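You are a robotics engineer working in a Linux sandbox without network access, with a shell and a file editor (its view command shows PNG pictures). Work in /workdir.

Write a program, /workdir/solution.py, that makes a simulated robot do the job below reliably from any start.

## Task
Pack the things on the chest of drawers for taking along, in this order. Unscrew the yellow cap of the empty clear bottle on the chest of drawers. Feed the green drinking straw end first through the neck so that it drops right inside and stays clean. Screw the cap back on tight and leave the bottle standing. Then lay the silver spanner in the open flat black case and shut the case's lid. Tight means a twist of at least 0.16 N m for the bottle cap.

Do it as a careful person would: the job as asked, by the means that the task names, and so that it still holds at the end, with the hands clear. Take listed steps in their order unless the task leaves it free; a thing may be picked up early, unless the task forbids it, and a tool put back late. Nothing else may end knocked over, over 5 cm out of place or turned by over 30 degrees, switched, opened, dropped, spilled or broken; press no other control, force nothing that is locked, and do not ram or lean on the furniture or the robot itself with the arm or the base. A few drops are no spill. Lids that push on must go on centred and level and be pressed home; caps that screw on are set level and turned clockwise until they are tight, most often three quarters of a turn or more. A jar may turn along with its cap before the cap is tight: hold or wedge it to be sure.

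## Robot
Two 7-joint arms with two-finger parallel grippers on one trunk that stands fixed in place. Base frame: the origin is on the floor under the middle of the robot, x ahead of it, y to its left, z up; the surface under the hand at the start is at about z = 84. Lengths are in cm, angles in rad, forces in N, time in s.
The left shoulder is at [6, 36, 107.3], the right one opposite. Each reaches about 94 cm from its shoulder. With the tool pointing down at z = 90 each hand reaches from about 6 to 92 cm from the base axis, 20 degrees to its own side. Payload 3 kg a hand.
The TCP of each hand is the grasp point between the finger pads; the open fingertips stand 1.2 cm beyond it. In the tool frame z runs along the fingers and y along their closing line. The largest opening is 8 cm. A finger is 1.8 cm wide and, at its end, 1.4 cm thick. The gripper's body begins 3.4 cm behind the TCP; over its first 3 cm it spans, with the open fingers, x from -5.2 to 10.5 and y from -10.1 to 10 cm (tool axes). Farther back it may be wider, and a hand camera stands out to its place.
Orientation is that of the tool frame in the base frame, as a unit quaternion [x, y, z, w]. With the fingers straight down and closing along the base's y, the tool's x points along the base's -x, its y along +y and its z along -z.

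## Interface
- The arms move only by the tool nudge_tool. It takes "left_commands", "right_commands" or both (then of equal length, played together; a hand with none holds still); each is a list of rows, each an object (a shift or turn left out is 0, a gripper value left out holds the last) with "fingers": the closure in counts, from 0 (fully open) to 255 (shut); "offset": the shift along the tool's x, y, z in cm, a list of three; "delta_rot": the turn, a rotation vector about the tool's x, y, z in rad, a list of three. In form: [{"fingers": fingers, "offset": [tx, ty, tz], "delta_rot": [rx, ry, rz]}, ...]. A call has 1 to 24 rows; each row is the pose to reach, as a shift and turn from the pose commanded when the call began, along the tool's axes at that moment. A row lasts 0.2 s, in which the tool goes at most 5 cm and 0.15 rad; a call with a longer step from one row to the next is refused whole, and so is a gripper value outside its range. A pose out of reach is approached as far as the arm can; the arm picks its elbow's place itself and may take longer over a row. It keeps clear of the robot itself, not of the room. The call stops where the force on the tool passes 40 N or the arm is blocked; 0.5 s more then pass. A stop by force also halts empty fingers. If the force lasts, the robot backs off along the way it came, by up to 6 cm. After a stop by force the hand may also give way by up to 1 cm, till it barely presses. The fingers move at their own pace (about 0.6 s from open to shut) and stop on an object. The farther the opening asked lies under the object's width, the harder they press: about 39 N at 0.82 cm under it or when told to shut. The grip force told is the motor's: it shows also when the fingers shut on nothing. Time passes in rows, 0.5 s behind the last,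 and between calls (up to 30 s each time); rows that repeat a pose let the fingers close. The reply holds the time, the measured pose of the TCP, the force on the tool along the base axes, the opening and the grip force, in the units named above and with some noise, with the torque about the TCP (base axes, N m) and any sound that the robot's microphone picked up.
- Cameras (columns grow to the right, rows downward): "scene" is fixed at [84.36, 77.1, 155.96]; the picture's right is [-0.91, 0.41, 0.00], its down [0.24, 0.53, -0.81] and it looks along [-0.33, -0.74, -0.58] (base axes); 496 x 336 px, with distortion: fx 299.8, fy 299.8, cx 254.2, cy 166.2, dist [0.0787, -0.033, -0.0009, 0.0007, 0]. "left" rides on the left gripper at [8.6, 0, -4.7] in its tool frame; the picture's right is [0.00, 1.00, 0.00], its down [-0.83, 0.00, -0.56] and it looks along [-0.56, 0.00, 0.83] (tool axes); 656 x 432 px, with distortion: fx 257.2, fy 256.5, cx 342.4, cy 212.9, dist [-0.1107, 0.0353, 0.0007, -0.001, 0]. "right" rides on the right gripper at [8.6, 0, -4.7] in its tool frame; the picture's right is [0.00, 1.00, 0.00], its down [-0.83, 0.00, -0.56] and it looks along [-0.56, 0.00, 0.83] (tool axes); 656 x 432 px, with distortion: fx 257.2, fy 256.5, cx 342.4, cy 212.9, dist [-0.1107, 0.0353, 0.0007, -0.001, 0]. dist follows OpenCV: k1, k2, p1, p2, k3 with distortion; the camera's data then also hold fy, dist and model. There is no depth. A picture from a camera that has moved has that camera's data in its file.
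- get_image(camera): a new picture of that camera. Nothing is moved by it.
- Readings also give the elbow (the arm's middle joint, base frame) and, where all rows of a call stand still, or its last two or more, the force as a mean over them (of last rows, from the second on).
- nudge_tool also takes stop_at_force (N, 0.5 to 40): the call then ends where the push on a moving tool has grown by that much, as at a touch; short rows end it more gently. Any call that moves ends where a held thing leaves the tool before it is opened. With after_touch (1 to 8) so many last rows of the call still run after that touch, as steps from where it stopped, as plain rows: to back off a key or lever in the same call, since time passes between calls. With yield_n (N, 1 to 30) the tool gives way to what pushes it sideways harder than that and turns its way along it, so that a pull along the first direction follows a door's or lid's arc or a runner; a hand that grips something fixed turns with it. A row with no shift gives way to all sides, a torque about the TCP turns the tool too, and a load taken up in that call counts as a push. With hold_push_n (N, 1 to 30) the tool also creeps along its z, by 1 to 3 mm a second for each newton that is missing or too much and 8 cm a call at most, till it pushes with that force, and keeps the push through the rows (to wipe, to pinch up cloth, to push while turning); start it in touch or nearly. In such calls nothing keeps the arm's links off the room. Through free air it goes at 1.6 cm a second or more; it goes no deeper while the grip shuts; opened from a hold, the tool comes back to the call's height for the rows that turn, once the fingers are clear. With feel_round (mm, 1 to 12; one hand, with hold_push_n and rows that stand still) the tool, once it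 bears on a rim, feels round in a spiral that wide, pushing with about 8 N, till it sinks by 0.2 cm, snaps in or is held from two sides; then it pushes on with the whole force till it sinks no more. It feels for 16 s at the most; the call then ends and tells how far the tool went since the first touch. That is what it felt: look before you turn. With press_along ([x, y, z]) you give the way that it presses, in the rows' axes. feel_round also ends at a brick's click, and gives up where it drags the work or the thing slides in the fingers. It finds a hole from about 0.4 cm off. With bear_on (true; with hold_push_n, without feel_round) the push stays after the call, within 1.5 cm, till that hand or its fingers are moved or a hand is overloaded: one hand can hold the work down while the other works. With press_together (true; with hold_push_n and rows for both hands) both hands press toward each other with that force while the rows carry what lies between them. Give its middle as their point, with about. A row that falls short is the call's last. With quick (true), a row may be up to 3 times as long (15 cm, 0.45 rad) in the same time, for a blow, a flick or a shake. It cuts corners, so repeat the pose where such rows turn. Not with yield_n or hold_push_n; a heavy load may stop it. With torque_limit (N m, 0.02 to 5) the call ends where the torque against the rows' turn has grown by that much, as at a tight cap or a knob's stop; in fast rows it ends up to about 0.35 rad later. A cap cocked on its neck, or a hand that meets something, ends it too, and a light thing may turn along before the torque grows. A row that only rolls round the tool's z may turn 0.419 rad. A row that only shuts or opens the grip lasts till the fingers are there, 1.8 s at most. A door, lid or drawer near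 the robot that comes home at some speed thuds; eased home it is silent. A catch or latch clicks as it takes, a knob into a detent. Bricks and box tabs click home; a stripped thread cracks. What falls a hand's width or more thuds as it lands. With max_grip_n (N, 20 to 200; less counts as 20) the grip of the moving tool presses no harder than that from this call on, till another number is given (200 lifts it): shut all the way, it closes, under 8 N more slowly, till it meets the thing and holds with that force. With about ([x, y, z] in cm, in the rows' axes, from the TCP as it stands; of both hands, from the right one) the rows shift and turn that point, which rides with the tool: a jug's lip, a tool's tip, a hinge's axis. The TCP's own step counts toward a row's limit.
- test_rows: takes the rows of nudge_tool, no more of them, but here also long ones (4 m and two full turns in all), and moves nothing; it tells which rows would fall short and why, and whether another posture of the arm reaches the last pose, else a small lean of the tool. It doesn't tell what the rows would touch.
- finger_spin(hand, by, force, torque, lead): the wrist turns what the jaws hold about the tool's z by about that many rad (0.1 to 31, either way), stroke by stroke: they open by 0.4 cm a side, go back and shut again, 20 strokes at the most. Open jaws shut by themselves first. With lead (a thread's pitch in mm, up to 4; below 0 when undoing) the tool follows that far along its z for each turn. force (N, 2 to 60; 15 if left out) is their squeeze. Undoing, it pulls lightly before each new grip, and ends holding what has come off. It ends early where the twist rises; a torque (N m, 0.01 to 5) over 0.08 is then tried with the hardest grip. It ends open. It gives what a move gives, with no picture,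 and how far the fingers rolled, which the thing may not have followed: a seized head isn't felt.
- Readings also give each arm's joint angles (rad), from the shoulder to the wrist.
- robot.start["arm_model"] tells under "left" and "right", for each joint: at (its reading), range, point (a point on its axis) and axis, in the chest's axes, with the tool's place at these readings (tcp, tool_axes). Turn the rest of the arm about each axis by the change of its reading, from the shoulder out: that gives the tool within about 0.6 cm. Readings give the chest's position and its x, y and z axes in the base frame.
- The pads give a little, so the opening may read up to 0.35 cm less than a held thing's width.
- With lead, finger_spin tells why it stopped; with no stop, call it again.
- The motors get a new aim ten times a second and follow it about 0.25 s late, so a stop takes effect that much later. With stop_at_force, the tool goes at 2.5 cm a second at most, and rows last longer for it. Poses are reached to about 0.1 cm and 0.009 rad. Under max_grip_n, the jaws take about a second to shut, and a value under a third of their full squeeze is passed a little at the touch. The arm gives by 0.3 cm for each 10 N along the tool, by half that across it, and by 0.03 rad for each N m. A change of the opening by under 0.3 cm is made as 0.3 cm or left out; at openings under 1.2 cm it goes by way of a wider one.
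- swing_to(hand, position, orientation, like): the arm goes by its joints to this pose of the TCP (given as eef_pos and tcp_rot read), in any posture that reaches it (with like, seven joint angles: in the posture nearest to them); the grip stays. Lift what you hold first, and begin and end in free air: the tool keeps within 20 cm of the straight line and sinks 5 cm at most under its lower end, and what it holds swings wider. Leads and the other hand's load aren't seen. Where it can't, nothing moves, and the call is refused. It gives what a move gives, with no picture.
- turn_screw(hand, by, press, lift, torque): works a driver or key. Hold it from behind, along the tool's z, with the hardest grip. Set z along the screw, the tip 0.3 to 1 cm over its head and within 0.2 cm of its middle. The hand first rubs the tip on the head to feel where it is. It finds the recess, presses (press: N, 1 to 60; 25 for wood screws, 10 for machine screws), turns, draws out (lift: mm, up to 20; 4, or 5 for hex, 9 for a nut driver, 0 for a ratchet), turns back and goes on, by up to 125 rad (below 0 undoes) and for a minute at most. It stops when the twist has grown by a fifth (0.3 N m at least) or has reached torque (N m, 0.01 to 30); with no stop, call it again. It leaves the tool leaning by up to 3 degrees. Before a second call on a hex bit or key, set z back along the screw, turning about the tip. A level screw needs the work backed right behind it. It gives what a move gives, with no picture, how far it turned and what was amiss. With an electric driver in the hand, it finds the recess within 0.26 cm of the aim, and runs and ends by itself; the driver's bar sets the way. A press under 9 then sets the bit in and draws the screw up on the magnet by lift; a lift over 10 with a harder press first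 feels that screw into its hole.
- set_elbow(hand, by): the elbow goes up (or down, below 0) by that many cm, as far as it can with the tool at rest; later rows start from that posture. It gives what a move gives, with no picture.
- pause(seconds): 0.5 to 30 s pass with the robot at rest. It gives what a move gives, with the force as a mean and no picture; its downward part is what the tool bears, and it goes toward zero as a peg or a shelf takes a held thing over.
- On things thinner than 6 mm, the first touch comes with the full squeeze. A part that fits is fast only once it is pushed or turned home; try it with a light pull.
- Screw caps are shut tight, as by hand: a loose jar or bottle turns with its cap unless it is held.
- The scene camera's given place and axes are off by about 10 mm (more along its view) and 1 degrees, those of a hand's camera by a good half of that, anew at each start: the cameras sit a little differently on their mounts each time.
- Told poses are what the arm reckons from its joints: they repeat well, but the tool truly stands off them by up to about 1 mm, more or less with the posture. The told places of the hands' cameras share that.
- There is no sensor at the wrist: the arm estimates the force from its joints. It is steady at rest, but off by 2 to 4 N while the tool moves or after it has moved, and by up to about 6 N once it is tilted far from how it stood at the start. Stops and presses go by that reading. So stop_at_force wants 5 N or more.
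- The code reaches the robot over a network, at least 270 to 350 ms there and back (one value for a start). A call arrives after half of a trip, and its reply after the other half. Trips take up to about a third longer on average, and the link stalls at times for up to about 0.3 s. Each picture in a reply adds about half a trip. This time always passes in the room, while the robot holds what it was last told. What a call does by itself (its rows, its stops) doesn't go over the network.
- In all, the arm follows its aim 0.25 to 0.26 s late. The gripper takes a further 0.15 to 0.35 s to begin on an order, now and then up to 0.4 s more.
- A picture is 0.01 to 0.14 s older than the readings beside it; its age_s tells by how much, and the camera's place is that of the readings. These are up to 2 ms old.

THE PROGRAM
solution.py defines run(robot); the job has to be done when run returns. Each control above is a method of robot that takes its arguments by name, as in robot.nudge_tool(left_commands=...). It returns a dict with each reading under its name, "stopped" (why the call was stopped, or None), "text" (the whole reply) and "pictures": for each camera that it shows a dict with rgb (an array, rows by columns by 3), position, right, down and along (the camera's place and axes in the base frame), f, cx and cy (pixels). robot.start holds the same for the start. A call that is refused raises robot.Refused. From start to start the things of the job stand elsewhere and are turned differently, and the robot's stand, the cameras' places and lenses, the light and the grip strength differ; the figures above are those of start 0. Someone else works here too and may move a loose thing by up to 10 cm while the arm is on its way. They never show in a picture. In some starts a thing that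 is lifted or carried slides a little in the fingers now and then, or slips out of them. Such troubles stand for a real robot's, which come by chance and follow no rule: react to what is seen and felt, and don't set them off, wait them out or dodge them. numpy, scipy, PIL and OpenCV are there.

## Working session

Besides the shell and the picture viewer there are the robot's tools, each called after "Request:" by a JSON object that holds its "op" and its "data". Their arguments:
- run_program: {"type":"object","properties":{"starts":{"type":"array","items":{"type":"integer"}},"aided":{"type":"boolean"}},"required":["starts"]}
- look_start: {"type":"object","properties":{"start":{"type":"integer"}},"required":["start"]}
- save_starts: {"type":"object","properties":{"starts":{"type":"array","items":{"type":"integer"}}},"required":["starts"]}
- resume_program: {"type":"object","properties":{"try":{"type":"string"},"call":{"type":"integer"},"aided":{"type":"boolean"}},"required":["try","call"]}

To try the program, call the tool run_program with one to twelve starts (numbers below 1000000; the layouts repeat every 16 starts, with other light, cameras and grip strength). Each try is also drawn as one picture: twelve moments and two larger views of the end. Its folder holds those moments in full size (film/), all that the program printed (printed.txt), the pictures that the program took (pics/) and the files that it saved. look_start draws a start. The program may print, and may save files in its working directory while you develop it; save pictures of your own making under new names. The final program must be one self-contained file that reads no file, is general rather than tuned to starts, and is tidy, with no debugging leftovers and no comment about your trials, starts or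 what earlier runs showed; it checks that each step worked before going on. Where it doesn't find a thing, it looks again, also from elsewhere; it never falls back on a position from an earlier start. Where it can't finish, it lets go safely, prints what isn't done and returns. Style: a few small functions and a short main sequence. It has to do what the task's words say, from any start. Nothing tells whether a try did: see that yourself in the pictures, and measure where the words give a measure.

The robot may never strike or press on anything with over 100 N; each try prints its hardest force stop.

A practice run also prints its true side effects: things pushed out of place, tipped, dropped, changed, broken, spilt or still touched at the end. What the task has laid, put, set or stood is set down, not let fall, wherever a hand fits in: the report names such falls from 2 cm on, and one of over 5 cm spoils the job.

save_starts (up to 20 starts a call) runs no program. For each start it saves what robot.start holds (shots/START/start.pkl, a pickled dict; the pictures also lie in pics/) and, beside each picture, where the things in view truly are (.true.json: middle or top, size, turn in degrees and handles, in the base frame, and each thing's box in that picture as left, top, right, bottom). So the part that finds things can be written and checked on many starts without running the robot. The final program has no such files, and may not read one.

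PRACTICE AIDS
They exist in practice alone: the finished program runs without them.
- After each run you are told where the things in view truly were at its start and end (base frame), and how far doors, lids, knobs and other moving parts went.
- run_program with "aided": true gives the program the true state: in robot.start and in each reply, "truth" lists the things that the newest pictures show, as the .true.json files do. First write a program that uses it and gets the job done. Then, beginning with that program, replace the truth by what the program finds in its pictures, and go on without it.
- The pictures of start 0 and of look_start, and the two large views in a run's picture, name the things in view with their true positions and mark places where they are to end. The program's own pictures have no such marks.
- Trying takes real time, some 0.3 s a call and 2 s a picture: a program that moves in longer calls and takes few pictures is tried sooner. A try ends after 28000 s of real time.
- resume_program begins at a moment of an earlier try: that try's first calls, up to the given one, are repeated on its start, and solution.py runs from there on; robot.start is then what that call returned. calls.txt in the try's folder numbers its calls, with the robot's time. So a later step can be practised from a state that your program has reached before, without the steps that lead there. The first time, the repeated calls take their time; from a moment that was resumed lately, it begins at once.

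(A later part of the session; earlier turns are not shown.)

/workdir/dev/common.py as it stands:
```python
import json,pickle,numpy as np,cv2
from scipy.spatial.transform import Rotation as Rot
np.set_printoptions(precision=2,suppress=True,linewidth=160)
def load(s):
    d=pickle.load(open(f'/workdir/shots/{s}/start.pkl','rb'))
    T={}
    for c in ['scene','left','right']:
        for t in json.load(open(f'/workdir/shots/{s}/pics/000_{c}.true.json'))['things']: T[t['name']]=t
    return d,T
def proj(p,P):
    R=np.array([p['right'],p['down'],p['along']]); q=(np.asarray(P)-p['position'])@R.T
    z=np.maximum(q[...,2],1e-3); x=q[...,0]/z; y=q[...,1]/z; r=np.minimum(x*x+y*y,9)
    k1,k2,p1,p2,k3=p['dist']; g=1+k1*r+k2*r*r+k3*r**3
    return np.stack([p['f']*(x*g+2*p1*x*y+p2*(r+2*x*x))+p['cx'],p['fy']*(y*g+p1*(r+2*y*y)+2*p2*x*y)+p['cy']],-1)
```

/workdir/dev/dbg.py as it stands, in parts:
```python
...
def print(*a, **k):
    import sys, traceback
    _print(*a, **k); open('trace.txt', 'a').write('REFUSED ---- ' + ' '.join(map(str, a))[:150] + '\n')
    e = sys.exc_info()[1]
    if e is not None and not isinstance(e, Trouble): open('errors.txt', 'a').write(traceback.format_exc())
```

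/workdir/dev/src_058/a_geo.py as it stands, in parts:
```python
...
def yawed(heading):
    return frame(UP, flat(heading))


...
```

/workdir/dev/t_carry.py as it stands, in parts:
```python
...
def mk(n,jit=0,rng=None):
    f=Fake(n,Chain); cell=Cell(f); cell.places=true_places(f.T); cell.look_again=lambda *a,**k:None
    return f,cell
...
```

```bash
cd /workdir && cat src/c_see.py
```

```text
# ---------------------------------------------------------------- pictures

WOOD = np.array([62., 51., 47.])


def ramp(value, low, high):
    return np.clip((value - low) / (high - low), 0, 1)


def contrast(image):
    """How far each pixel stands out from its surroundings, so that glare does not count."""
    return image + 2.56 - cv2.medianBlur(np.uint8(np.clip(50 * image + 128, 0, 255)), 51) / 50


class View:
    """A picture with its camera; mount is the camera's turn and shift from where it is said to sit."""

    def __init__(self, picture, mount, robot_balls, wood=WOOD):
        self.rgb, self.mount, self.robot_balls, self.wood = picture['rgb'], mount, robot_balls, wood
        self.told_eye = np.array(picture['position'])
        self.told_axes = Rot.from_matrix(np.transpose([picture['right'], picture['down'], picture['along']])).as_matrix()
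        self.lens = np.array([[picture['f'], 0, picture['cx']], [0, picture['fy'], picture['cy']], [0, 0, 1]])
        self.dist = np.array(picture['dist'])
        self.cues = {}

    eye = property(lambda self: self.told_eye + self.told_axes @ self.mount[3:])
    axes = property(lambda self: self.told_axes @ turned(self.mount[:3], 1))

    def pixels(self, points):
        local = (points - self.eye) @ self.axes
        xy = local[..., :2] / np.maximum(local[..., 2:], .1)
        square = np.minimum((xy ** 2).sum(-1, keepdims=True), 4)
        k1, k2, p1, p2 = self.dist[:4]
        xy = xy * (1 + k1 * square + k2 * square ** 2 + 2 * (xy @ [p2, p1])[..., None]) + square * [p2, p1]
        return xy * self.lens.diagonal()[:2] + self.lens[:2, 2]

    def own_rays(self, pixels):
        xy = cv2.undistortPointsIter(np.float64(pixels).reshape(-1, 1, 2), self.lens, self.dist, None, None, (3, 30, 1e-6))
        return unit(np.insert(xy[:, 0], 2, 1, axis=1))

    def sample(self, image, points):
        return map_coordinates(image, np.moveaxis(self.pixels(points), -1, 0)[::-1], order=1)

    @cached_property
    def free(self):
        """1 where the robot is not in the picture."""
        height, width = self.rgb.shape[:2]
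        rays = self.own_rays(grid(np.arange(1.5, height, 4), np.arange(1.5, width, 4))[:, ::-1]) @ self.told_axes.T
        toward, radii = self.robot_balls[0] - self.told_eye, self.robot_balls[1] + .3
        outside = norm(toward) > radii + 1
        hidden = (rays @ toward[outside].T > np.sqrt(norm(toward[outside]) ** 2 - radii[outside] ** 2)).any(1)
        return cv2.resize(np.float32(~hidden).reshape(height // 4, width // 4), (width, height))

    @cached_property
    def features(self):
        grey = cv2.createCLAHE(3, (6, 4)).apply(cv2.cvtColor(self.rgb, cv2.COLOR_RGB2GRAY))
        sift = cv2.SIFT_create(1500, contrastThreshold=.015, enable_precise_upscale=True)
        points, marks = sift.detectAndCompute(grey, np.uint8(self.free > .9))
        return self.own_rays([p.pt for p in points]), np.sqrt(marks / marks.sum(1, keepdims=True))

    def learn_wood(self, chest):
        """Take the colour of the chest's top in this picture as the measure of all colours."""
        points = np.insert(placed(grid(np.arange(-21, 21), np.arange(-38, 38)), chest), 2, TOP, axis=1)
        points = points[self.sample(self.free * self.cue('brown'), points) > .5]
        if len(points) > 100:
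            self.wood = np.array([np.median(self.sample(np.float32(self.rgb[..., i]), points)) for i in range(3)])
        self.cues = {}

    def cue(self, name):
        if name not in self.cues:
            smooth = cv2.GaussianBlur(np.float32(self.rgb), (0, 0), 1.5 if name in ('brown', 'black') else .6)
            self.cues[name] = np.float32(CUES[name](*np.log((smooth + 4) / (self.wood + 4)).transpose(2, 0, 1)))
        return self.cues[name]


CUES = {
    'brown': lambda r, g, b: ramp(r - b, -.2, -.1) * ramp(r - b, .4, .3) * ramp(g, .7, .4) * ramp(g, -.7, -.5),
    'blue': lambda r, g, b: ramp(b - r, .4, .7),
    'white': lambda r, g, b: ramp(np.minimum(r, b), .3, .7),
    'black': lambda r, g, b: ramp(r, -.1, -.4) * ramp(b - r, .7, .5) * ramp(b - r, .07, .19),
    'yellow': lambda r, g, b: ramp(np.minimum(r, g) - b, .35, .65) * ramp(r - g, .45, .3),
    'green': lambda r, g, b: ramp(g - np.maximum(r, b), .15, .45),
    'greenish': lambda r, g, b: ramp(g - np.maximum(r, b), .04, .14),
    'greenness': lambda r, g, b: g - (r + b) / 2,
    'steel': lambda r, g, b: ramp(contrast(2 * b - r), .12, .5) * ramp(g - np.maximum(r, b), .25, .1),
    'light': lambda r, g, b: np.maximum(r, b - .25),
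    'pale': lambda r, g, b: (r + g) / 2,
}


def common_marks(views):
    """Rays to the marks that two views have in common beyond doubt, and the numbers of those views."""
    rows = []
    for (i, a), (j, b) in itertools.combinations(enumerate(views), 2):
        for best, second in cv2.BFMatcher().knnMatch(a.features[1], b.features[1], k=2):
            if best.distance < .8 * second.distance:
                rows.append([i, j, *b.features[0][best.trainIdx], *a.features[0][best.queryIdx]])
    check(len(rows) > 50, 'the pictures have too little in common')
    _, index, count = np.unique(np.array(rows)[:, :5], axis=0, return_index=True, return_counts=True)
    rows = np.array(rows)[index[count == 1]]
    return rows[:, 5:], rows[:, 2:5], rows[:, 0].astype(int), rows[:, 1].astype(int)


def calibrate(views):
    """The mount that makes the rays to the same marks in a hand's pictures meet, and how doubtful it is."""
    rays_a, rays_b, first, second = common_marks(views)
    told_axes, told_eyes = np.array([v.told_axes for v in views]), np.array([v.told_eye for v in views])

    def meeting(mount):
        """By how many pixels two rays miss each other, and how far out."""
        axes, eyes = told_axes @ turned(mount[:3], 1), told_eyes + told_axes @ mount[3:]
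        a, b = np.einsum('nij,nj->ni', axes[first], rays_a), np.einsum('nij,nj->ni', axes[second], rays_b)
        (over_a, over_b), normal = np.cross(eyes[second] - eyes[first], [a, b]), np.cross(a, b)
        return 257 * (over_a * b).sum(1) / np.hypot(norm(over_a), norm(over_b)), (over_b * normal).sum(1) / norm(normal) ** 2

    mount, usual = np.zeros(6), np.array([.01] * 3 + [1] * 3)
    for pixels in (8, 3, 1, .5):
        misses, depths = meeting(mount)
        good = (np.abs(misses) < 4 * pixels) & (depths > 12) & (depths < 200)
        fit = least_squares(lambda m: np.r_[meeting(m)[0][good], .3 * m / usual], mount, loss='cauchy', f_scale=pixels, x_scale=usual)
        mount = fit.x
    return mount, (.5 * np.sqrt(np.linalg.inv(fit.jac.T @ fit.jac).diagonal()) / usual).max()


# ---------------------------------------------------------------- finding things

def layer(views, cue, z, ticks, screens):
    """What the views show of a cue on a level plane, sharp and blurred."""
    points = np.stack([*np.meshgrid(*ticks, indexing='ij'), np.full((len(ticks[0]), len(ticks[1])), z)], -1)
    total, seen = .003, .01
    for view in views:
        shown = cv2.remap(np.dstack([view.cue(cue) * view.free, view.free]), np.float32(view.pixels(points)), None, cv2.INTER_LINEAR)
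        visible = in_sight(view.eye, points, screens)
        total, seen = total + visible * shown[..., 0], seen + visible * shown[..., 1]
    return total / seen, cv2.GaussianBlur(total / seen, (0, 0), 3)


def flat_score(model, fine, views, places, screens=()):
    """A function that scores a level model at places like these, leaving out what the screens hide.

    A model is a list of (cue, height, groups of points, weight); of each, the group that shows the cue most counts.
    """
    reach = max(norm(part[2][0]).max() for part in model) + 3
    low, high = places[:, :2].min(0) - reach, places[:, :2].max(0) + reach
    ticks = [np.arange(a, b, fine) for a, b in zip(low, high)]
    layers = {key: layer(views, *key, ticks, screens) for key in {part[:2] for part in model}}

    def score(blurred, trial):
        def shown(image, points):
            return map_coordinates(image, np.moveaxis(placed(points, trial) - low, -1, 0) / fine, order=1, mode='nearest').mean(-1)

        return sum(weight * np.max([shown(layers[cue, z][blurred], points) for points in groups], 0)
                   for cue, z, groups, weight in model)

    return score


def refine(score, places, step):
    """Search with the blurred score, again along the best place's heading, and then near it with the sharp score."""
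    step = np.array(step)
    for slide in (10, 0):
        best = climb(partial(score, True), places, 1.5 * step, rounds=6, tries=20)[0]
        noise = RNG.normal(size=(200, 3)) * np.linspace(0, 1, 200)[:, None]
        places = best + step * noise + np.outer(RNG.normal(size=200), slide * step[0] * flat(best[2])) * bool(step[2])
    return climb(partial(score, False), places, step / 2, keep=2, rounds=9)


def outline(half, count):
    along = np.linspace(-1, 1, count)
    return np.vstack([grid(along, (-1, 1)), grid((-1, 1), along[1:-1])]) * half


def ring(radius, count=16):
    return radius * flat(np.arange(count) * 2 * np.pi / count)[:, :2]


def rod_model(cue, length, shaft, head, flank, height=.35):
    along, end = np.linspace(-1, 1, 13) * (length / 2 - 2), length / 2 * np.array([1, -1])
    parts = [([grid(along, (-shaft, shaft))], .7), ([grid(along[::2], (side,)) for side in (-flank, flank)], -.7),
             ([grid(np.outer(end, 1 - np.array([.6, 1.4, 2.4]) / length).ravel(), (-head, head))], .3),
             ([grid(end * (1 + .8 / length), (-head, head))], -.3)]
    return [(cue, TOP + height, groups, weight) for groups, weight in parts]


CHEST_MODEL = [('brown', TOP, [outline(CHEST - 1, 12)], 1), ('brown', TOP, [outline(CHEST + 1, 12)], -.7),
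               ('brown', TOP, [grid(range(-18, 19, 6), range(-35, 36, 7))], 3),
               ('blue', TOP, [grid(CHEST[0] + np.array([3, 6]), range(-36, 37, 8))], 1)]
FAN_MODEL = [('white', TOP + 2, [np.vstack([ring(9), ring(5, 8)])], 1), ('white', TOP + 2, [ring(13)], -.6)]
STRAW_MODEL = rod_model('green', STRAW_LENGTH, .12, .12, .9)
SPANNER_MODEL = rod_model('steel', SPANNER_LENGTH, .3, .75, 1.6)
ON_EDGE_MODEL = rod_model('steel', SPANNER_LENGTH, .1, .15, 1.4, 1.05)
BODY = np.array([(2.5, 3.15, 0), (4, 3.15, 0), (6, 3.15, 0), (8.5, 3.15, 0), (10.5, 3.03, 0), (12, 3.03, 0), (14, 3.17, 0),
                 (15.5, 3.17, -.06), (16.8, 3, -.2), (18, 2.7, -.35), (19, 2.25, -.55), (19.8, 1.7, -.7)]) + [TOP, 0, 0]
RIM_SLOPES = -np.array([0, .12, .25, .45, .7, 1.1, 1.7, 2.6])
CAP_EDGES = np.vstack([grid([CAP + .75], [1.55], RIM_SLOPES), grid([CAP - .75], [1.55], -RIM_SLOPES)])
NECK_EDGES = grid([NECK], [1.3], RIM_SLOPES)
BOX_EDGES = np.array([p for p in grid(*[(-1, -.4, .4, 1)] * 2, (-1, 1)) if np.abs(p[:2]).max() == 1])


def spanner_score(views, case, lid, lying, on_edge, blurred, places):
    """lying and on_edge score the spanner on the bare top; in or on the case it is looked up at its height."""
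    scores, (lifts, slopes) = np.maximum(lying(blurred, places), .88 * on_edge(blurred, places)), resting(places, case)
    high = lifts > .1

    def shown(points):
        heights = TOP + .35 + lifts[high, None] + slopes[high, None] * points[:, 0]
        points, total, seen = np.dstack([placed(points * .97, places[high]), heights]), .003, .01
        for view in views:
            weight = view.sample(view.free, points) * in_sight(view.eye, points, lid)
            image = cv2.GaussianBlur(view.cue('steel'), (0, 0), 3) if blurred else view.cue('steel')
            total, seen = total + weight * view.sample(image, points), seen + weight
        return (total / seen).mean(-1)

    scores[high] = sum(weight * np.max([shown(points) for points in groups], 0) for _, _, groups, weight in SPANNER_MODEL)
    return scores


def yellow_edge(inner, outer):
    return np.tanh(1.5 * np.maximum(inner - outer, 0))


def clear_edge(inner, outer):
    """Clear plastic is paler than a dark ground, and a little darker than a light one."""
    light = ramp(outer, .55, .85)
    return (1 - light) * np.tanh(2.5 * np.maximum(inner - outer, 0)) + light * np.tanh(10 * (outer - inner)) * ramp(inner, .4, .6)


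def round_score(views, cue, judge, profile, blurred, places):
    """How well a cue just inside and just outside its outline speaks for an upright round thing.

    Its profile is a list of (height, radius, slope).
    """
    height, radius, slope = profile.T
    total, seen = 0, len(profile) / 2
    for view in views:
        toward = view.eye[:2] - places[:, :2]
        cosine = (radius + slope * (view.eye[2] - height)) / norm(toward)[:, None]
        around = bearing(toward)[:, None] + np.multiply.outer([1, -1], np.arccos(np.clip(cosine, -1, 1)))
        edge = places[:, None] * [1, 1, 0] + radius[:, None] * flat(around) + height[:, None] * UP
        outward = (.5 if blurred else .12) * unit(flat(around) - slope[:, None] * UP)
        weight = view.sample(view.free, edge) * (np.abs(cosine) < 1)
        shown = judge(view.sample(view.cue(cue), edge - outward), view.sample(view.cue(cue), edge + outward))
        total, seen = total + (weight * shown).sum((0, 2)), seen + weight.sum((0, 2))
    return total / seen


def bottle_score(views, capped, blurred, places):
    body = round_score(views, 'pale', clear_edge, BODY, blurred, places)
    if capped:
        return .6 * body + .4 * round_score(views, 'yellow', yellow_edge, CAP_EDGES, blurred, places)
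    return .5 * body + .3 * round_score(views, 'pale', clear_edge, NECK_EDGES, blurred, places)


def cap_score(views, case, lid, blurred, places):
    """How well the yellow fits the outline of a loose cap that lies flat or on its side."""
    axes = np.array([UP + 0 * places, flat(places[:, 2])])[:, :, None]
    heights = TOP + resting(places, case, 1)[0] + [[.75], [1.55]]
    middles = places * [1, 1, 0] + heights[..., None] * UP
    total, seen, step = 0, 8, .5 if blurred else .12
    for view in views:
        outward = ring(1) @ frame(view.eye - middles, view.axes[:, 0])[..., :2].swapaxes(-1, -2)
        along = (outward * axes).sum(-1, keepdims=True)
        edge = middles[:, :, None] + 1.55 * unit(outward - along * axes) + .75 * np.sign(along) * axes
        weight = view.sample(view.free, edge) * in_sight(view.eye, middles, lid)[..., None]
        shown = yellow_edge(*(view.sample(view.cue('yellow'), edge + side * outward) for side in (-step, step)))
        total, seen = total + (weight * shown).sum(-1), seen + weight.sum(-1)
    return (total / seen).max(0)


def case_score(views, lid, blurred, places):
    """How much blacker and darker it is just inside the case's outline than just outside."""
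    boxes = [solid((0, 0, TOP + 1.7), (*CASE, 1.7)), *lid_solids(np.zeros(3), lid)]
    margin = 1.2 if blurred else .35
    inner = np.vstack([centre + (BOX_EDGES * np.maximum(half - margin, 0)) @ axes.T for centre, half, _, axes in boxes])
    outer = np.vstack([centre + (BOX_EDGES * (half + margin)) @ axes.T for centre, half, _, axes in boxes])
    rot, origin = yawed(places[:, 2]), places * [1, 1, 0]
    points = origin[:, None] + np.stack([inner, outer])[:, None] @ rot.swapaxes(1, 2)
    total, seen = 0, 3
    for view in views:
        beside = in_sight(np.einsum('ni,nij->nj', view.eye - origin, rot)[:, None], outer, boxes, margin / 2)
        free, black, light = (view.sample(image, points) for image in (view.free, view.cue('black'), view.cue('light')))
        weights = np.array([free[0], free[1] * beside, free[0] * free[1] * beside])
        shown = [black[0] - .5, .5 - black[1], np.tanh(5 * (light[1] - light[0]))]
        total, seen = total + (weights * shown).sum(-1), seen + weights.sum(-1)
    return [.3, .3, .7] @ (total / seen)
```

```bash
cd /workdir && cat dev/t_all.py dev/build.sh dev/ed.py; ls dev | head -100; cat dev/dbg.py
```

```text
"""Whole job on random layouts with the kinematic stand-in: t_all.py first last [v]"""
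import os; os.environ['OMP_NUM_THREADS']=os.environ['OPENBLAS_NUM_THREADS']='1'
from t_carry import *
import logs, inspect, builtins
ev=[]; g=Arm.grip
def grip(self,c,force=200):
    fn=inspect.stack()[1].function
    g(self,{'hold_bottle':80,'carry_bottle':160,'pick_spanner':225}.get(fn,c) if c==255 else c); return self.width
def touch(s,d,f=5): s.lift(-d+1.2); s.cell.sounds+='click'; return True
Arm.grip=grip; Arm.has_load=lambda s:True; Arm.touch=touch
class V:
    def __init__(s,arm): s.eye=(arm.pose@[8.6,0,-4.7,1])[:3]
Arm.picture=lambda s:V(s)
def spin_(cell,by,force,**o):
    g(cell.right,160); cell.right.lift((107.5 if by<0 else 106.5)-cell.right.pos[2]); return 'come off torque',6
def find_straw_(cell,arm,views=()): cell.fed=True; del cell.places['straw']; cell.lost.discard('straw')
def lid_(cell,arm): [arm.look(at(cell.places['case'],RIM),side,.8) for side in(-.8,0,.8)]; cell.lost.discard('lid')
def search(cell,arm,name,views=()): [arm.look(at(cell.places[name],TOP),*w) for w in SURVEY[3:]]; cell.lost.discard(name)
def survey_(cell):
    P=dict(cell.places); cell.places=dict(chest=P['chest'],fan=P['fan'],unseen=P['chest'])
    try:
      for arm in (cell.right,cell.left):
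        cell.other(arm).park(); away=at(cell.places['chest']-arm.shoulder,0); target=at(arm.shoulder,TOP)+min(norm(away)-8,80)*unit(away)
        for point,wish in list(zip(target+np.outer([-14,14]*3,np.cross(UP,unit(away))),SURVEY))[-1:]: arm.look(point,*wish)
    finally: cell.places=P
Cell.search=search
logs.spin,logs.find_straw,logs.look_at_lid,logs.survey=spin_,find_straw_,lid_,survey_
logs.sight_straw=lambda arm,a,b:(arm.load[-1,:3],unit(arm.load[-1,:3]-arm.load[0,:3]))
logs.print=lambda s:ev.append('<'+s+'>')
for fn in ('carry_bottle','slide_case'):
    def w(cell,a,old=getattr(logs,fn),fn=fn):
        r=old(cell,a); ev.append(fn[0]+(f'{a:.0f}' if fn[0]=='s' else str(r)[0])); return r
    setattr(logs,fn,w)
def layout(seed):
    rng=np.random.default_rng(seed); n=int(rng.choice([0,1,2,14,7],p=[.2,.3,.25,.1,.15])); f,cell=mk(n); P=cell.places; c=P['chest']
    W=lambda x,y,a:np.r_[placed(np.array([[x,y]]),c)[0],a]
    while True:
        P['bottle']=b=W(rng.uniform(-18,17),rng.uniform(-13,1),0); P['spanner']=s=W(rng.uniform(-18,0),rng.uniform(-33,-5),rng.uniform(0,3.14)); P['case']=k=W(rng.uniform(0,11),rng.uniform(-33,-17),rng.uniform(-3.14,3.14))
        pts=np.insert(placed(grid(np.linspace(-7,7,7),[0]),s),2,TOP+1,axis=1); col=np.array([at(b,TOP+h) for h in (1,5,10,15,20)]); h,ax=lid_frame(k,LID_OPEN)
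        if (gap(col,3.35,cell.things('bottle','chest'))>0 and gap(col,6,cell.things('bottle','chest','lid','fan'))>0 and gap(pts,3.5,cell.things('spanner','chest'))>0 and cell.overhang(pts,0).max()==0
            and cell.overhang(placed(outline(CASE,3),k),-3).max()==0 and gap(h+grid((-9.5,0,9.5),(12.5,),[-1.5])@ax.T,.3,cell.things('case','bottle'))>0): return n,f,cell
if __name__=='__main__':
  for seed in eval(sys.argv[1]):
    n,f,cell=layout(seed); P=dict(cell.places); ev.clear(); t0=time.time(); C=logs.Cell; logs.Cell=lambda r:cell
    run(f); logs.Cell=C; c=P['chest']; loc=lambda k:np.r_[(P[k]-c)[:2]@yawed(c[2])[:2,:2],np.degrees(P[k][2]-c[2])%360].round().astype(int)
    off=[norm((cell.places[k]-P[k])[:2]) for k in('bottle','case')]
    ok='<Done.>' in ev and max(off)<4.3; e=[x for i,x in enumerate(ev) if x!='<Done.>' and (i==0 or x!=ev[i-1])]
    print(seed,n,'ok' if ok else 'FAIL',f'{time.time()-t0:.0f}s',*[x[:60] for x in e],*([] if ok else [np.round(off,1),'b',loc('bottle')[:2],'s',loc('spanner'),'c',loc('case')]),flush=True)
#!/bin/bash
# build.sh [extra files...] : solution.py = src parts + extras
cd /workdir; cat src/*.py "$@" > solution.py; python -c "import ast;ast.parse(open('solution.py').read())"; wc -l solution.py
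import os; os.chdir('/workdir/src')
A,B,C,D,E,F='a_geo.py b_arm.py c_see.py d_cell.py e_ways.py f_job.py'.split()
def sub(p,a,b,new):
    s=open(p).read(); i=s.index(a); j=s.index(b,i) if b else len(s); open(p,'w').write(s[:i]+new+s[j:])
def rep(p,a,b):
    s=open(p).read(); assert a in s,a; open(p,'w').write(s.replace(a,b))
a0.txt
a1.txt
build.sh
c1.py
c2.py
cal.pkl
cal.py
cal2.pkl
capstat.py
capstat2.py
case.pkl
clean_038.py
close.npy
common.py
dbg.py
e1.py
e2.py
e3.py
e4.py
e5.py
e6.py
e7.py
ed.py
ends.py
err.py
f1.py
fake.py
inject.py
kin.py
lay.png
lay.py
lib0.py
logs.py
m0.png
m1.png
m2.png
m3.png
mk_case.py
mkset.py
mont.py
ov.py
ovb.py
plan.py
s.png
s1.png
sheet.py
smoke.py
src_038
src_051
src_058
t0.txt
t1.py
t1.txt
t14.py
t_all.py
t_blk.py
t_bot.py
t_c.py
t_cal2.py
t_cal3.py
t_cal4.py
t_cal5.py
t_cal6.py
t_cal7.py
t_cal8.py
t_cal96.py
t_cal96b.py
t_calcache.py
t_calcache2.py
t_capsee.py
t_carry.py
t_case.py
t_chest.py
t_close.py
t_close2.py
t_conf.py
t_cue.py
t_dbg.py
t_det.py
t_det2.py
t_det3.py
t_draw.py
t_edge.py
t_fa.py
t_gap.py
t_gr.py
t_green.py
t_held.py
t_hit.py
t_hold.py
t_hook.py
t_hook2.py
t_hw.py
t_in.py
t_lean.py
t_lid.py
t_link.py
t_mc.py
t_mc2.py
t_moved.py


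# ================================================================ debugging add-on
import pickle, time as _time
np.set_printoptions(precision=2, suppress=True, linewidth=200)
LOG, TRUTH = [], {}
_call, _view = Cell.call, Cell.view
def _dcall(self, control, **a):
    try: r = _call(self, control, **a)
    except self.robot.Refused as e:
        open('trace.txt', 'a').write(f'REFUSED {control} {str(e)[:200]}\n'); raise
    side = a.get('hand') or ('left' if 'left_commands' in a or a.get('camera') == 'left' else 'right')
    import sys; f = sys._getframe(1); names = []
    while f and f.f_code.co_name != 'run': names.append(f.f_code.co_name); f = f.f_back
    extra = {k: v for k, v in r.items() if not k.startswith(('left', 'right', 'chest')) and k not in ('t', 'text', 'pictures', 'truth') and v}
    opts = {k: v for k, v in a.items() if k not in ('hand', 'position', 'orientation', 'like') and 'commands' not in k}
    self.n = getattr(self, 'n', 0) + 1; reply, r = r, self.read
    open('trace.txt', 'a').write(f"{self.n} t{r['t']} {'<'.join(n for n in names if n[0] != '<')[:60]} {side[0].upper()} {opts or ''} {r[side + '_eef_pos']} F{r[side + '_wrist_force']} w{r[side + '_width']} g{r[side + '_grip_force']} {extra or ''}"
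        + (f" dq{np.abs(np.array(a['like']) - r[side + '_joint angles']).max():.2f}" if 'like' in a else '') + (f' pic{len(LOG)}' if control == 'get_image' else '') + '\n')
    return reply
def _dview(self, camera, reply):
    v = _view(self, camera, reply)
    import sys; f = sys._getframe(1); names = []
    while f and f.f_code.co_name != 'run': names.append(f.f_code.co_name); f = f.f_back
    for t in reply.get('truth', []): TRUTH[t['name'] + ('/top' if 'top' in t else '')] = dict(t, t=self.read['t'])
    LOG.append(dict(cam=camera, tag='<'.join(n for n in names[1:] if n[0] != '<' and n != 'picture')[:40], pic=reply['pictures'][camera], balls=v.robot_balls, mount=v.mount.copy(),
                    truth=dict(TRUTH), places=dict(self.places), lid=self.lid, read={k: x for k, x in self.read.items() if k not in ('pictures', 'truth', 'text')}))
    pickle.dump(LOG[-1], open('log.pkls', 'ab'))
    LOG[-1] = None
    return v
Cell.call, Cell.view = _dcall, _dview
_print = print
def print(*a, **k):
    import sys, traceback
    _print(*a, **k); open('trace.txt', 'a').write('REFUSED ---- ' + ' '.join(map(str, a))[:150] + '\n')
    e = sys.exc_info()[1]
    if e is not None and not isinstance(e, Trouble): open('errors.txt', 'a').write(traceback.format_exc())
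```

```bash
cd /workdir/dev && cat t_carry.py fake.py t_draw.py | head -120; cat > t_l16.py <<'E'
from t_all import *
for n in range(16):
    f,cell=mk(n); P=cell.places; c=P['chest']; loc=lambda k:np.r_[(P[k]-c)[:2]@yawed(c[2])[:2,:2],np.degrees(P[k][2]-c[2])%360].round().astype(int)
    print(n,np.round(c[:2]),round(np.degrees(c[2])),'b',loc('bottle')[:2],P['bottle'][:2].round(),'st',loc('straw'),'s',loc('spanner'),'c',loc('case'),P['case'][:2].round(),'fan',loc('fan')[:2])
E
python t_l16.py; grep FAIL a0.txt a1.txt | cut -c1-220
```

```text
from logs import *
from fake import *
import time
def mk(n,jit=0,rng=None):
    f=Fake(n,Chain); cell=Cell(f); cell.places=true_places(f.T); cell.look_again=lambda *a,**k:None
    return f,cell
if __name__=='__main__':
  for n in range(16):
    out=[]
    for rep in range(2):
        f,cell=mk(n); del cell.places['straw']; t0=time.time()
        tracks=[]
        old=Arm.route
        def route(self,goal,solids):
            r=old(self,goal,solids)
            if self.holds: tracks.append(self.chain.forward(r[0])[0][:,:3,3])
            return r
        Arm.route=route; g=Arm.grip
        def grip(self,c,force=200):
            g(self,225 if c==255 else c); return self.width
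        Arm.grip=grip
        try:
            arm=pick_spanner(cell); q0=arm.q; T0=f.t
            middle, axis = arm.load[:, :3].mean(0), unit(arm.load[-1, :3] - arm.load[0, :3])
            approach(cell, arm, lay_ways(-np.arctan(axis[2] / axis[0]), middle[0])); c=cell.places["case"]
            p=np.vstack(tracks)
            out.append(f"zin{p[(np.abs((p-c)[:,:2]@yawed(c[2])[:2,:2])<[4,5]).all(1),2].max()-85.2:.1f} {arm.side[0]} along{middle[0]:.1f} lean{axis[2]:.1f} zmax{p[:,2].max():.0f} len{norm(np.diff(p,axis=0)).sum():.0f} over{cell.overhang(p,0).max():.0f} dq{np.abs(arm.q-q0).sum():.1f} cpu{time.time()-t0:.0f}")
        except Trouble as e: out.append(str(e))
        Arm.route=old; Arm.grip=g
    print(n,' | '.join(out),flush=True)
"""Kinematic stand-in for the robot, for checking the planner offline."""
import sys; sys.path.insert(0,'/workdir/dev')
from common import load
import numpy as np
from scipy.spatial.transform import Rotation as Rot
class Fake:
    class Refused(Exception): pass
    def __init__(s,n,Chain):
        s.start,s.T=load(n); s.ch={k:Chain(s.start['arm_model'][k],np.array(s.start['chest position'])) for k in('left','right')}
        s.q={k:np.array(s.start[k+'_joint angles']) for k in s.ch}; s.w={k:8. for k in s.ch}; s.t=0; s.swings=0; s.hook=None
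    def reply(s,**kw):
        r=dict(t=round(s.t,1),stopped=None,text='',pictures=s.start['pictures'])
        for k in s.ch:
            M=s.ch[k].forward(s.q[k])[0]; p,R=M[:3,3],M[:3,:3]
            r.update({k+'_eef_pos':p.round(2).tolist(),k+'_tcp_rot':Rot.from_matrix(R).as_quat().tolist(),k+'_joint angles':s.q[k].tolist(),k+'_width':s.w[k],k+'_grip_force':30,k+'_wrist_force':[0,0,0]})
        r.update(kw); return r
    def get_image(s,camera): s.t+=.5; return s.reply()
    def swing_to(s,hand,position,orientation,like): s.q[hand]=np.array(like); s.t+=2.2; s.swings+=1; return s.reply()
    def nudge_tool(s,left_commands=None,right_commands=None,**kw):
        k='left' if left_commands else 'right'; rows=left_commands or right_commands; M=s.ch[k].forward(s.q[k])[0]; p,R=M[:3,3],M[:3,:3]
        for row in rows:
            D=np.eye(4); D[:3,3]=row.get('offset',[0,0,0]); D[:3,:3]=Rot.from_rotvec(row.get('delta_rot',[0,0,0])).as_matrix(); q,ok=s.ch[k].inverse(M@D,s.q[k][None],10,.02)
            if not ok[0]: print('      (row short)',k,p.round())
            s.q[k]=q[0]; s.t+=.2
            if 'fingers' in row: s.w[k]=8*(1-row['fingers']/255)
        s.t+=.8; return s.reply()

def true_places(T):
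    a=np.radians(T['drinking straw']['yaw']-180); u=np.array([np.cos(a),np.sin(a)]); v=np.array([-u[1],u[0]]); o=np.array(T['drinking straw']['centre'][:2])
    c=T['tool case']; P=lambda x,y:np.r_[x.get('top',x.get('centre'))[:2],y]
    return dict(chest=np.r_[o+10.9*u-10.2*v,a],fan=np.r_[o+13.6*u+13.1*v,a],bottle=P(T['empty bottle'],0),straw=np.r_[o,a+np.pi/2],spanner=P(T['spanner'],np.radians(T['spanner']['yaw'])),case=P(c,np.radians(c['yaw'])))
from t_all import *
def draw(cell,text,S=4.4):
    P=cell.places; c=P['chest']; im=np.full((int(62*S),int(100*S),3),255,np.uint8)
    px=lambda p:np.int32(np.round(((np.atleast_2d(p)[:,:2]-c[:2])@yawed(c[2])[:2,:2])[:,::-1]*-S+[44*S,28*S]))
    cv2.polylines(im,[px(placed(np.array([(1,1),(1,-1),(-1,-1),(-1,1)])*CHEST,c))],True,(0,60,120),1)
    for ce,half,r,ax in cell.things('chest'):
        pts=ce+grid(*[(-1,1)]*3)*half@ax.T; pts=(pts[:,None,:2]+ring(r+1e-3)).reshape(-1,2); top=ce[2]+np.abs(ax[2])@half+r-TOP
        cv2.polylines(im,[cv2.convexHull(px(pts))],True,(0,0,200) if top>10 else (0,0,0),1)
    for a in cell.arms: cv2.circle(im,tuple(int(x) for x in px(a.shoulder)[0]),int(79*S),(0,170,0) if a.side=='left' else (200,100,0),1)
    cv2.putText(im,text,(3,14),0,.5,(0,0,0),1); return im
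if __name__=='__main__':
    sheet([draw(layout(s)[2],str(s)) for s in eval(sys.argv[1])],4,440,1)
0 [74. 10.] -45 b [ -4 -10] [65.  5.] st [-11  10  90] s [-17  -5 107] c [  1 -27 286] [ 56. -10.] fan [ 3 23]
1 [78.  6.] -45 b [13 -6] [83. -8.] st [-11  10  90] s [-18 -33 285] c [  2 -30   5] [ 58. -17.] fan [ 3 23]
2 [82.  3.] -45 b [  3 -13] [75. -9.] st [-11  10  90] s [-15 -20 172] c [  5 -32 192] [ 63. -24.] fan [ 3 23]
3 [78.  6.] -45 b [-18 -10] [58. 11.] st [-11  10  90] s [-17 -31 284] c [  4 -18  81] [ 68. -10.] fan [ 3 23]
4 [78.  6.] -45 b [-4 -8] [69.  3.] st [-11  10  90] s [-10 -22  86] c [  6 -24 350] [ 66. -15.] fan [ 3 23]
5 [74. 10.] -45 b [ 4 -9] [71.  0.] st [-11  10  90] s [-10 -18 112] c [ 10 -30  61] [ 60. -19.] fan [ 3 23]
6 [78.  6.] -45 b [-17  -3] [64. 16.] st [-11  10  90] s [-13 -20 110] c [  9 -28 118] [ 65. -20.] fan [ 3 23]
7 [46. 60.] 0 b [17 -1] [62. 58.] st [-11  10  90] s [-13 -21 118] c [ 10 -25 278] [55. 34.] fan [ 3 23]
8 [78.  6.] -45 b [12 -2] [85. -4.] st [-11  10  90] s [-14 -16 318] c [  7 -25  21] [ 66. -16.] fan [ 3 23]
9 [78.  6.] -45 b [ 2 -8] [74. -2.] st [-11  10  90] s [ -4 -26 276] c [  9 -25 265] [ 67. -18.] fan [ 3 23]
10 [82.  3.] -45 b [-16  -9] [64.  8.] st [-11  10  90] s [ 0 -8 10] c [  7 -24 319] [ 70. -19.] fan [ 3 23]
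11 [78.  6.] -45 b [-13  -8] [63. 10.] st [-11  10  90] s [-14 -32 106] c [ 10 -18 136] [ 72. -14.] fan [ 3 23]
12 [82.  3.] -45 b [-3 -9] [73. -2.] st [-11  10  90] s [-12 -25  59] c [  1 -23 270] [ 66. -15.] fan [ 3 23]
13 [82.  3.] -45 b [ 7 -7] [82. -7.] st [-11  10  90] s [ -7 -16 331] c [  7 -33 200] [ 63. -26.] fan [ 3 23]
14 [78. 13.] -45 b [3 1] [81. 12.] st [-11  10  90] s [-15 -11 317] c [  6 -19 211] [69. -4.] fan [ 3 23]
15 [74. 10.] -45 b [-3 -3] [70. 10.] st [-11  10  90] s [-18 -25 301] c [  5 -30 167] [ 57. -15.] fan [ 3 23]
a0.txt:10 7 FAIL 12s <unscrew_cap: no hand can get at the bottle> <Not done: unscrew_cap, feed_straw, screw_cap_on, put_bottle [0. 0.] b [ 9 -8] s [-15 -20  79] c [  6 -27  48]
a0.txt:28 7 FAIL 11s <unscrew_cap: no hand can get at the bottle> <Not done: unscrew_cap, feed_straw, screw_cap_on, put_bottle [0. 0.] b [ 0 -4] s [-18 -29  62] c [  2 -23 211]
a0.txt:66 7 FAIL 15s <unscrew_cap: no hand can get at the bottle> <Not done: unscrew_cap, feed_straw, screw_cap_on, put_bottle [0. 0.] b [15 -4] s [ -5 -27  82] c [  8 -18 119]
a0.txt:74 7 FAIL 11s <unscrew_cap: no hand can get at the bottle> <Not done: unscrew_cap, feed_straw, screw_cap_on, put_bottle [0. 0.] b [ 12 -10] s [-13 -10  42] c [  1 -31  33]
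a0.txt:76 14 FAIL 32s cF <unscrew_cap: no hand can get at the bottle> cF <unscrew_cap: no hand can get at the bottle> cF <unscrew_cap: no hand can get at the bottle> cF <unscrew_cap: no hand can get at the bottle> cF <un
a0.txt:82 7 FAIL 10s <unscrew_cap: no hand can get at the bottle> <Not done: unscrew_cap, feed_straw, screw_cap_on, put_bottle [0. 0.] b [-2 -3] s [-16 -30 103] c [  5 -25  99]
a0.txt:98 7 FAIL 13s <unscrew_cap: no hand can get at the bottle> <Not done: unscrew_cap, feed_straw, screw_cap_on, put_bottle [0. 0.] b [-13 -12] s [-12 -31  23] c [ 10 -24  27]
a0.txt:130 1 FAIL 54s cT <lay_spanner: no hand can get at the spanner> <Not done: lay_spanner, put_case_back, lower_lid, latch_lid, [0. 0.] b [-18  -7] s [ -4 -13  76] c [ 11 -25  37]
a0.txt:158 7 FAIL 15s <unscrew_cap: no hand can get at the bottle> <Not done: unscrew_cap, feed_straw, screw_cap_on, put_bottle [0. 0.] b [-4 -8] s [-14 -26  81] c [  7 -26  63]
a0.txt:166 2 FAIL 65s cT <lay_spanner: no hand can get at the spanner> <Not done: lay_spanner, put_case_back, lower_lid, latch_lid, [0. 0.] b [-3  1] s [-12 -24  81] c [ 10 -27  81]
a0.txt:186 2 FAIL 75s cT <lay_spanner: no hand can get at the spanner> <Not done: lay_spanner, put_case_back, lower_lid, latch_lid, [0. 0.] b [ 4 -1] s [ -5 -16 217] c [  3 -25  34]
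a0.txt:192 2 FAIL 17s <unscrew_cap: no hand can get at the bottle> <Not done: unscrew_cap, feed_straw, screw_cap_on, put_bottle [0. 0.] b [16 -5] s [-15  -5 155] c [  0 -25  35]
a0.txt:194 7 FAIL 10s <unscrew_cap: no hand can get at the bottle> <Not done: unscrew_cap, feed_straw, screw_cap_on, put_bottle [0. 0.] b [-3  1] s [-16 -24 113] c [  3 -19  14]
a0.txt:196 7 FAIL 11s <unscrew_cap: no hand can get at the bottle> <Not done: unscrew_cap, feed_straw, screw_cap_on, put_bottle [0. 0.] b [ 7 -8] s [ -6 -14  62] c [  4 -28 339]
a0.txt:206 7 FAIL 14s <unscrew_cap: no hand can get at the bottle> <Not done: unscrew_cap, feed_straw, screw_cap_on, put_bottle [0. 0.] b [12 -2] s [-1 -8 15] c [  9 -23 114]
a0.txt:208 7 FAIL 11s <unscrew_cap: no hand can get at the bottle> <Not done: unscrew_cap, feed_straw, screw_cap_on, put_bottle [0. 0.] b [-11 -12] s [ -7 -32 170] c [  7 -18 133]
a0.txt:218 7 FAIL 16s <unscrew_cap: no hand can get at the bottle> <Not done: unscrew_cap, feed_straw, screw_cap_on, put_bottle [0. 0.] b [-14  -9] s [ -9 -18  54] c [  8 -20  76]
a0.txt:220 7 FAIL 16s <unscrew_cap: no hand can get at the bottle> <Not done: unscrew_cap, feed_straw, screw_cap_on, put_bottle [0. 0.] b [ 7 -8] s [-11 -14  75] c [  0 -29  67]
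a0.txt:232 2 FAIL 21s <unscrew_cap: no hand can get at the bottle> <Not done: unscrew_cap, feed_straw, screw_cap_on, put_bottle [0. 0.] b [ 5 -5] s [-13 -23  95] c [  4 -27  53]
a1.txt:13 7 FAIL 13s <unscrew_cap: no hand can get at the bottle> <Not done: unscrew_cap, feed_straw, screw_cap_on, put_bottle [0. 0.] b [ 17 -13] s [-7 -6 21] c [  2 -24  80]
a1.txt:25 0 FAIL 18s <unscrew_cap: no hand can get at the bottle> <Not done: unscrew_cap, feed_straw, screw_cap_on, put_bottle [0. 0.] b [ 4 -5] s [-17 -25 118] c [  2 -21 108]
a1.txt:31 7 FAIL 13s <unscrew_cap: no hand can get at the bottle> <Not done: unscrew_cap, feed_straw, screw_cap_on, put_bottle [0. 0.] b [12 -6] s [-13 -27 131] c [  7 -28 292]
a1.txt:41 7 FAIL 11s <unscrew_cap: no hand can get at the bottle> <Not done: unscrew_cap, feed_straw, screw_cap_on, put_bottle [0. 0.] b [12 -6] s [ -5 -28 136] c [ 11 -23 343]
a1.txt:51 7 FAIL 10s <unscrew_cap: no hand can get at the bottle> <Not done: unscrew_cap, feed_straw, screw_cap_on, put_bottle [0. 0.] b [ 5 -1] s [-17 -12  67] c [  3 -31  14]
a1.txt:65 0 FAIL 16s cF <unscrew_cap: no hand can get at the bottle> cF <unscrew_cap: no hand can get at the bottle> cF <unscrew_cap: no hand can get at the bottle> cF <unscrew_cap: no hand can get at the bottle> cF <uns
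a1.txt:79 7 FAIL 12s <unscrew_cap: no hand can get at the bottle> <Not done: unscrew_cap, feed_straw, screw_cap_on, put_bottle [0. 0.] b [-1  1] s [ -5 -29 105] c [ 10 -19 143]
a1.txt:91 1 FAIL 34s <unscrew_cap: no hand can get at the bottle> <Not done: unscrew_cap, feed_straw, screw_cap_on, put_bottle [0. 0.] b [14 -2] s [-13 -10 208] c [  3 -19   8]
a1.txt:93 7 FAIL 24s <unscrew_cap: no hand can get at the bottle> <Not done: unscrew_cap, feed_straw, screw_cap_on, put_bottle [0. 0.] b [ 1 -7] s [-10 -14  10] c [ 11 -26  95]
a1.txt:101 7 FAIL 22s <unscrew_cap: no hand can get at the bottle> <Not done: unscrew_cap, feed_straw, screw_cap_on, put_bottle [0. 0.] b [11 -4] s [-10  -6 151] c [  3 -24 164]
a1.txt:109 2 FAIL 15s <unscrew_cap: no hand can get at the bottle> <Not done: unscrew_cap, feed_straw, screw_cap_on, put_bottle [0. 0.] b [11 -2] s [-12 -16  80] c [  2 -25  60]
a1.txt:117 7 FAIL 16s <unscrew_cap: no hand can get at the bottle> <Not done: unscrew_cap, feed_straw, screw_cap_on, put_bottle [0. 0.] b [ 2 -1] s [-12 -33 158] c [ 10 -19  59]
a1.txt:125 7 FAIL 22s <unscrew_cap: no hand can get at the bottle> <Not done: unscrew_cap, feed_straw, screw_cap_on, put_bottle [0. 0.] b [14 -9] s [-12 -26 100] c [  1 -25 106]
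a1.txt:129 1 FAIL 42s cT <lay_spanner: no hand can get at the spanner> <Not done: lay_spanner, put_case_back, lower_lid, latch_lid, [0. 0.] b [ -8 -10] s [ -1 -32 159] c [ 10 -21 148]
a1.txt:131 2 FAIL 10s cT <lay_spanner: no hand can get at the case> <Not done: lay_spanner, put_case_back, lower_lid, latch_lid, [0. 0.] b [ 3 -6] s [-15 -31 222] c [ 10 -24  94]
a1.txt:137 7 FAIL 16s <unscrew_cap: no hand can get at the bottle> <Not done: unscrew_cap, feed_straw, screw_cap_on, put_bottle [0. 0.] b [ -5 -11] s [-18 -13  64] c [  3 -32   6]
a1.txt:143 1 FAIL 52s cT <lay_spanner: no hand can get at the spanner> <Not done: lay_spanner, put_case_back, lower_lid, latch_lid, [0. 0.] b [16 -6] s [ -6 -13 204] c [  4 -31  27]
a1.txt:147 7 FAIL 23s <unscrew_cap: no hand can get at the bottle> cF <unscrew_cap: no hand can get at the bottle> cF <unscrew_cap: no hand can get at the bottle> cF <unscrew_cap: no hand can get at the bottle> cF <unscr
a1.txt:165 1 FAIL 17s cF <unscrew_cap: no hand can get at the bottle> cF <unscrew_cap: no hand can get at the bottle> cF <unscrew_cap: no hand can get at the bottle> cF <unscrew_cap: no hand can get at the bottle> cF <un
a1.txt:183 7 FAIL 18s <unscrew_cap: no hand can get at the bottle> <Not done: unscrew_cap, feed_straw, screw_cap_on, put_bottle [0. 0.] b [ 2 -7] s [-16 -28  89] c [  6 -26  96]
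a1.txt:197 7 FAIL 12s <unscrew_cap: no hand can get at the bottle> <Not done: unscrew_cap, feed_straw, screw_cap_on, put_bottle [0. 0.] b [14  0] s [-12 -32  97] c [  6 -25 230]
a1.txt:205 7 FAIL 11s <unscrew_cap: no hand can get at the bottle> <Not done: unscrew_cap, feed_straw, screw_cap_on, put_bottle [0. 0.] b [ 5 -9] s [ -7 -10  94] c [  2 -32 198]
a1.txt:209 1 FAIL 68s <lay_spanner: no hand can get at the spanner> <Not done: lay_spanner, put_case_back, lower_lid, latch_lid, [0. 0.] b [-14 -13] s [ -9 -29 139] c [  2 -22 142]
a1.txt:215 7 FAIL 20s <unscrew_cap: no hand can get at the bottle> <Not done: unscrew_cap, feed_straw, screw_cap_on, put_bottle [0. 0.] b [-6 -8] s [-14 -27 113] c [ 10 -20 174]
a1.txt:217 7 FAIL 19s <unscrew_cap: no hand can get at the bottle> <Not done: unscrew_cap, feed_straw, screw_cap_on, put_bottle [0. 0.] b [ 4 -4] s [-12 -29 128] c [  9 -24 169]
a1.txt:223 7 FAIL 14s <unscrew_cap: no hand can get at the bottle> <unscrew_cap: there is no place for the right camera> <unscrew_cap: no hand can get at the bottle> <Not done: unscrew_cap, feed_straw, screw_cap_on, put_
```

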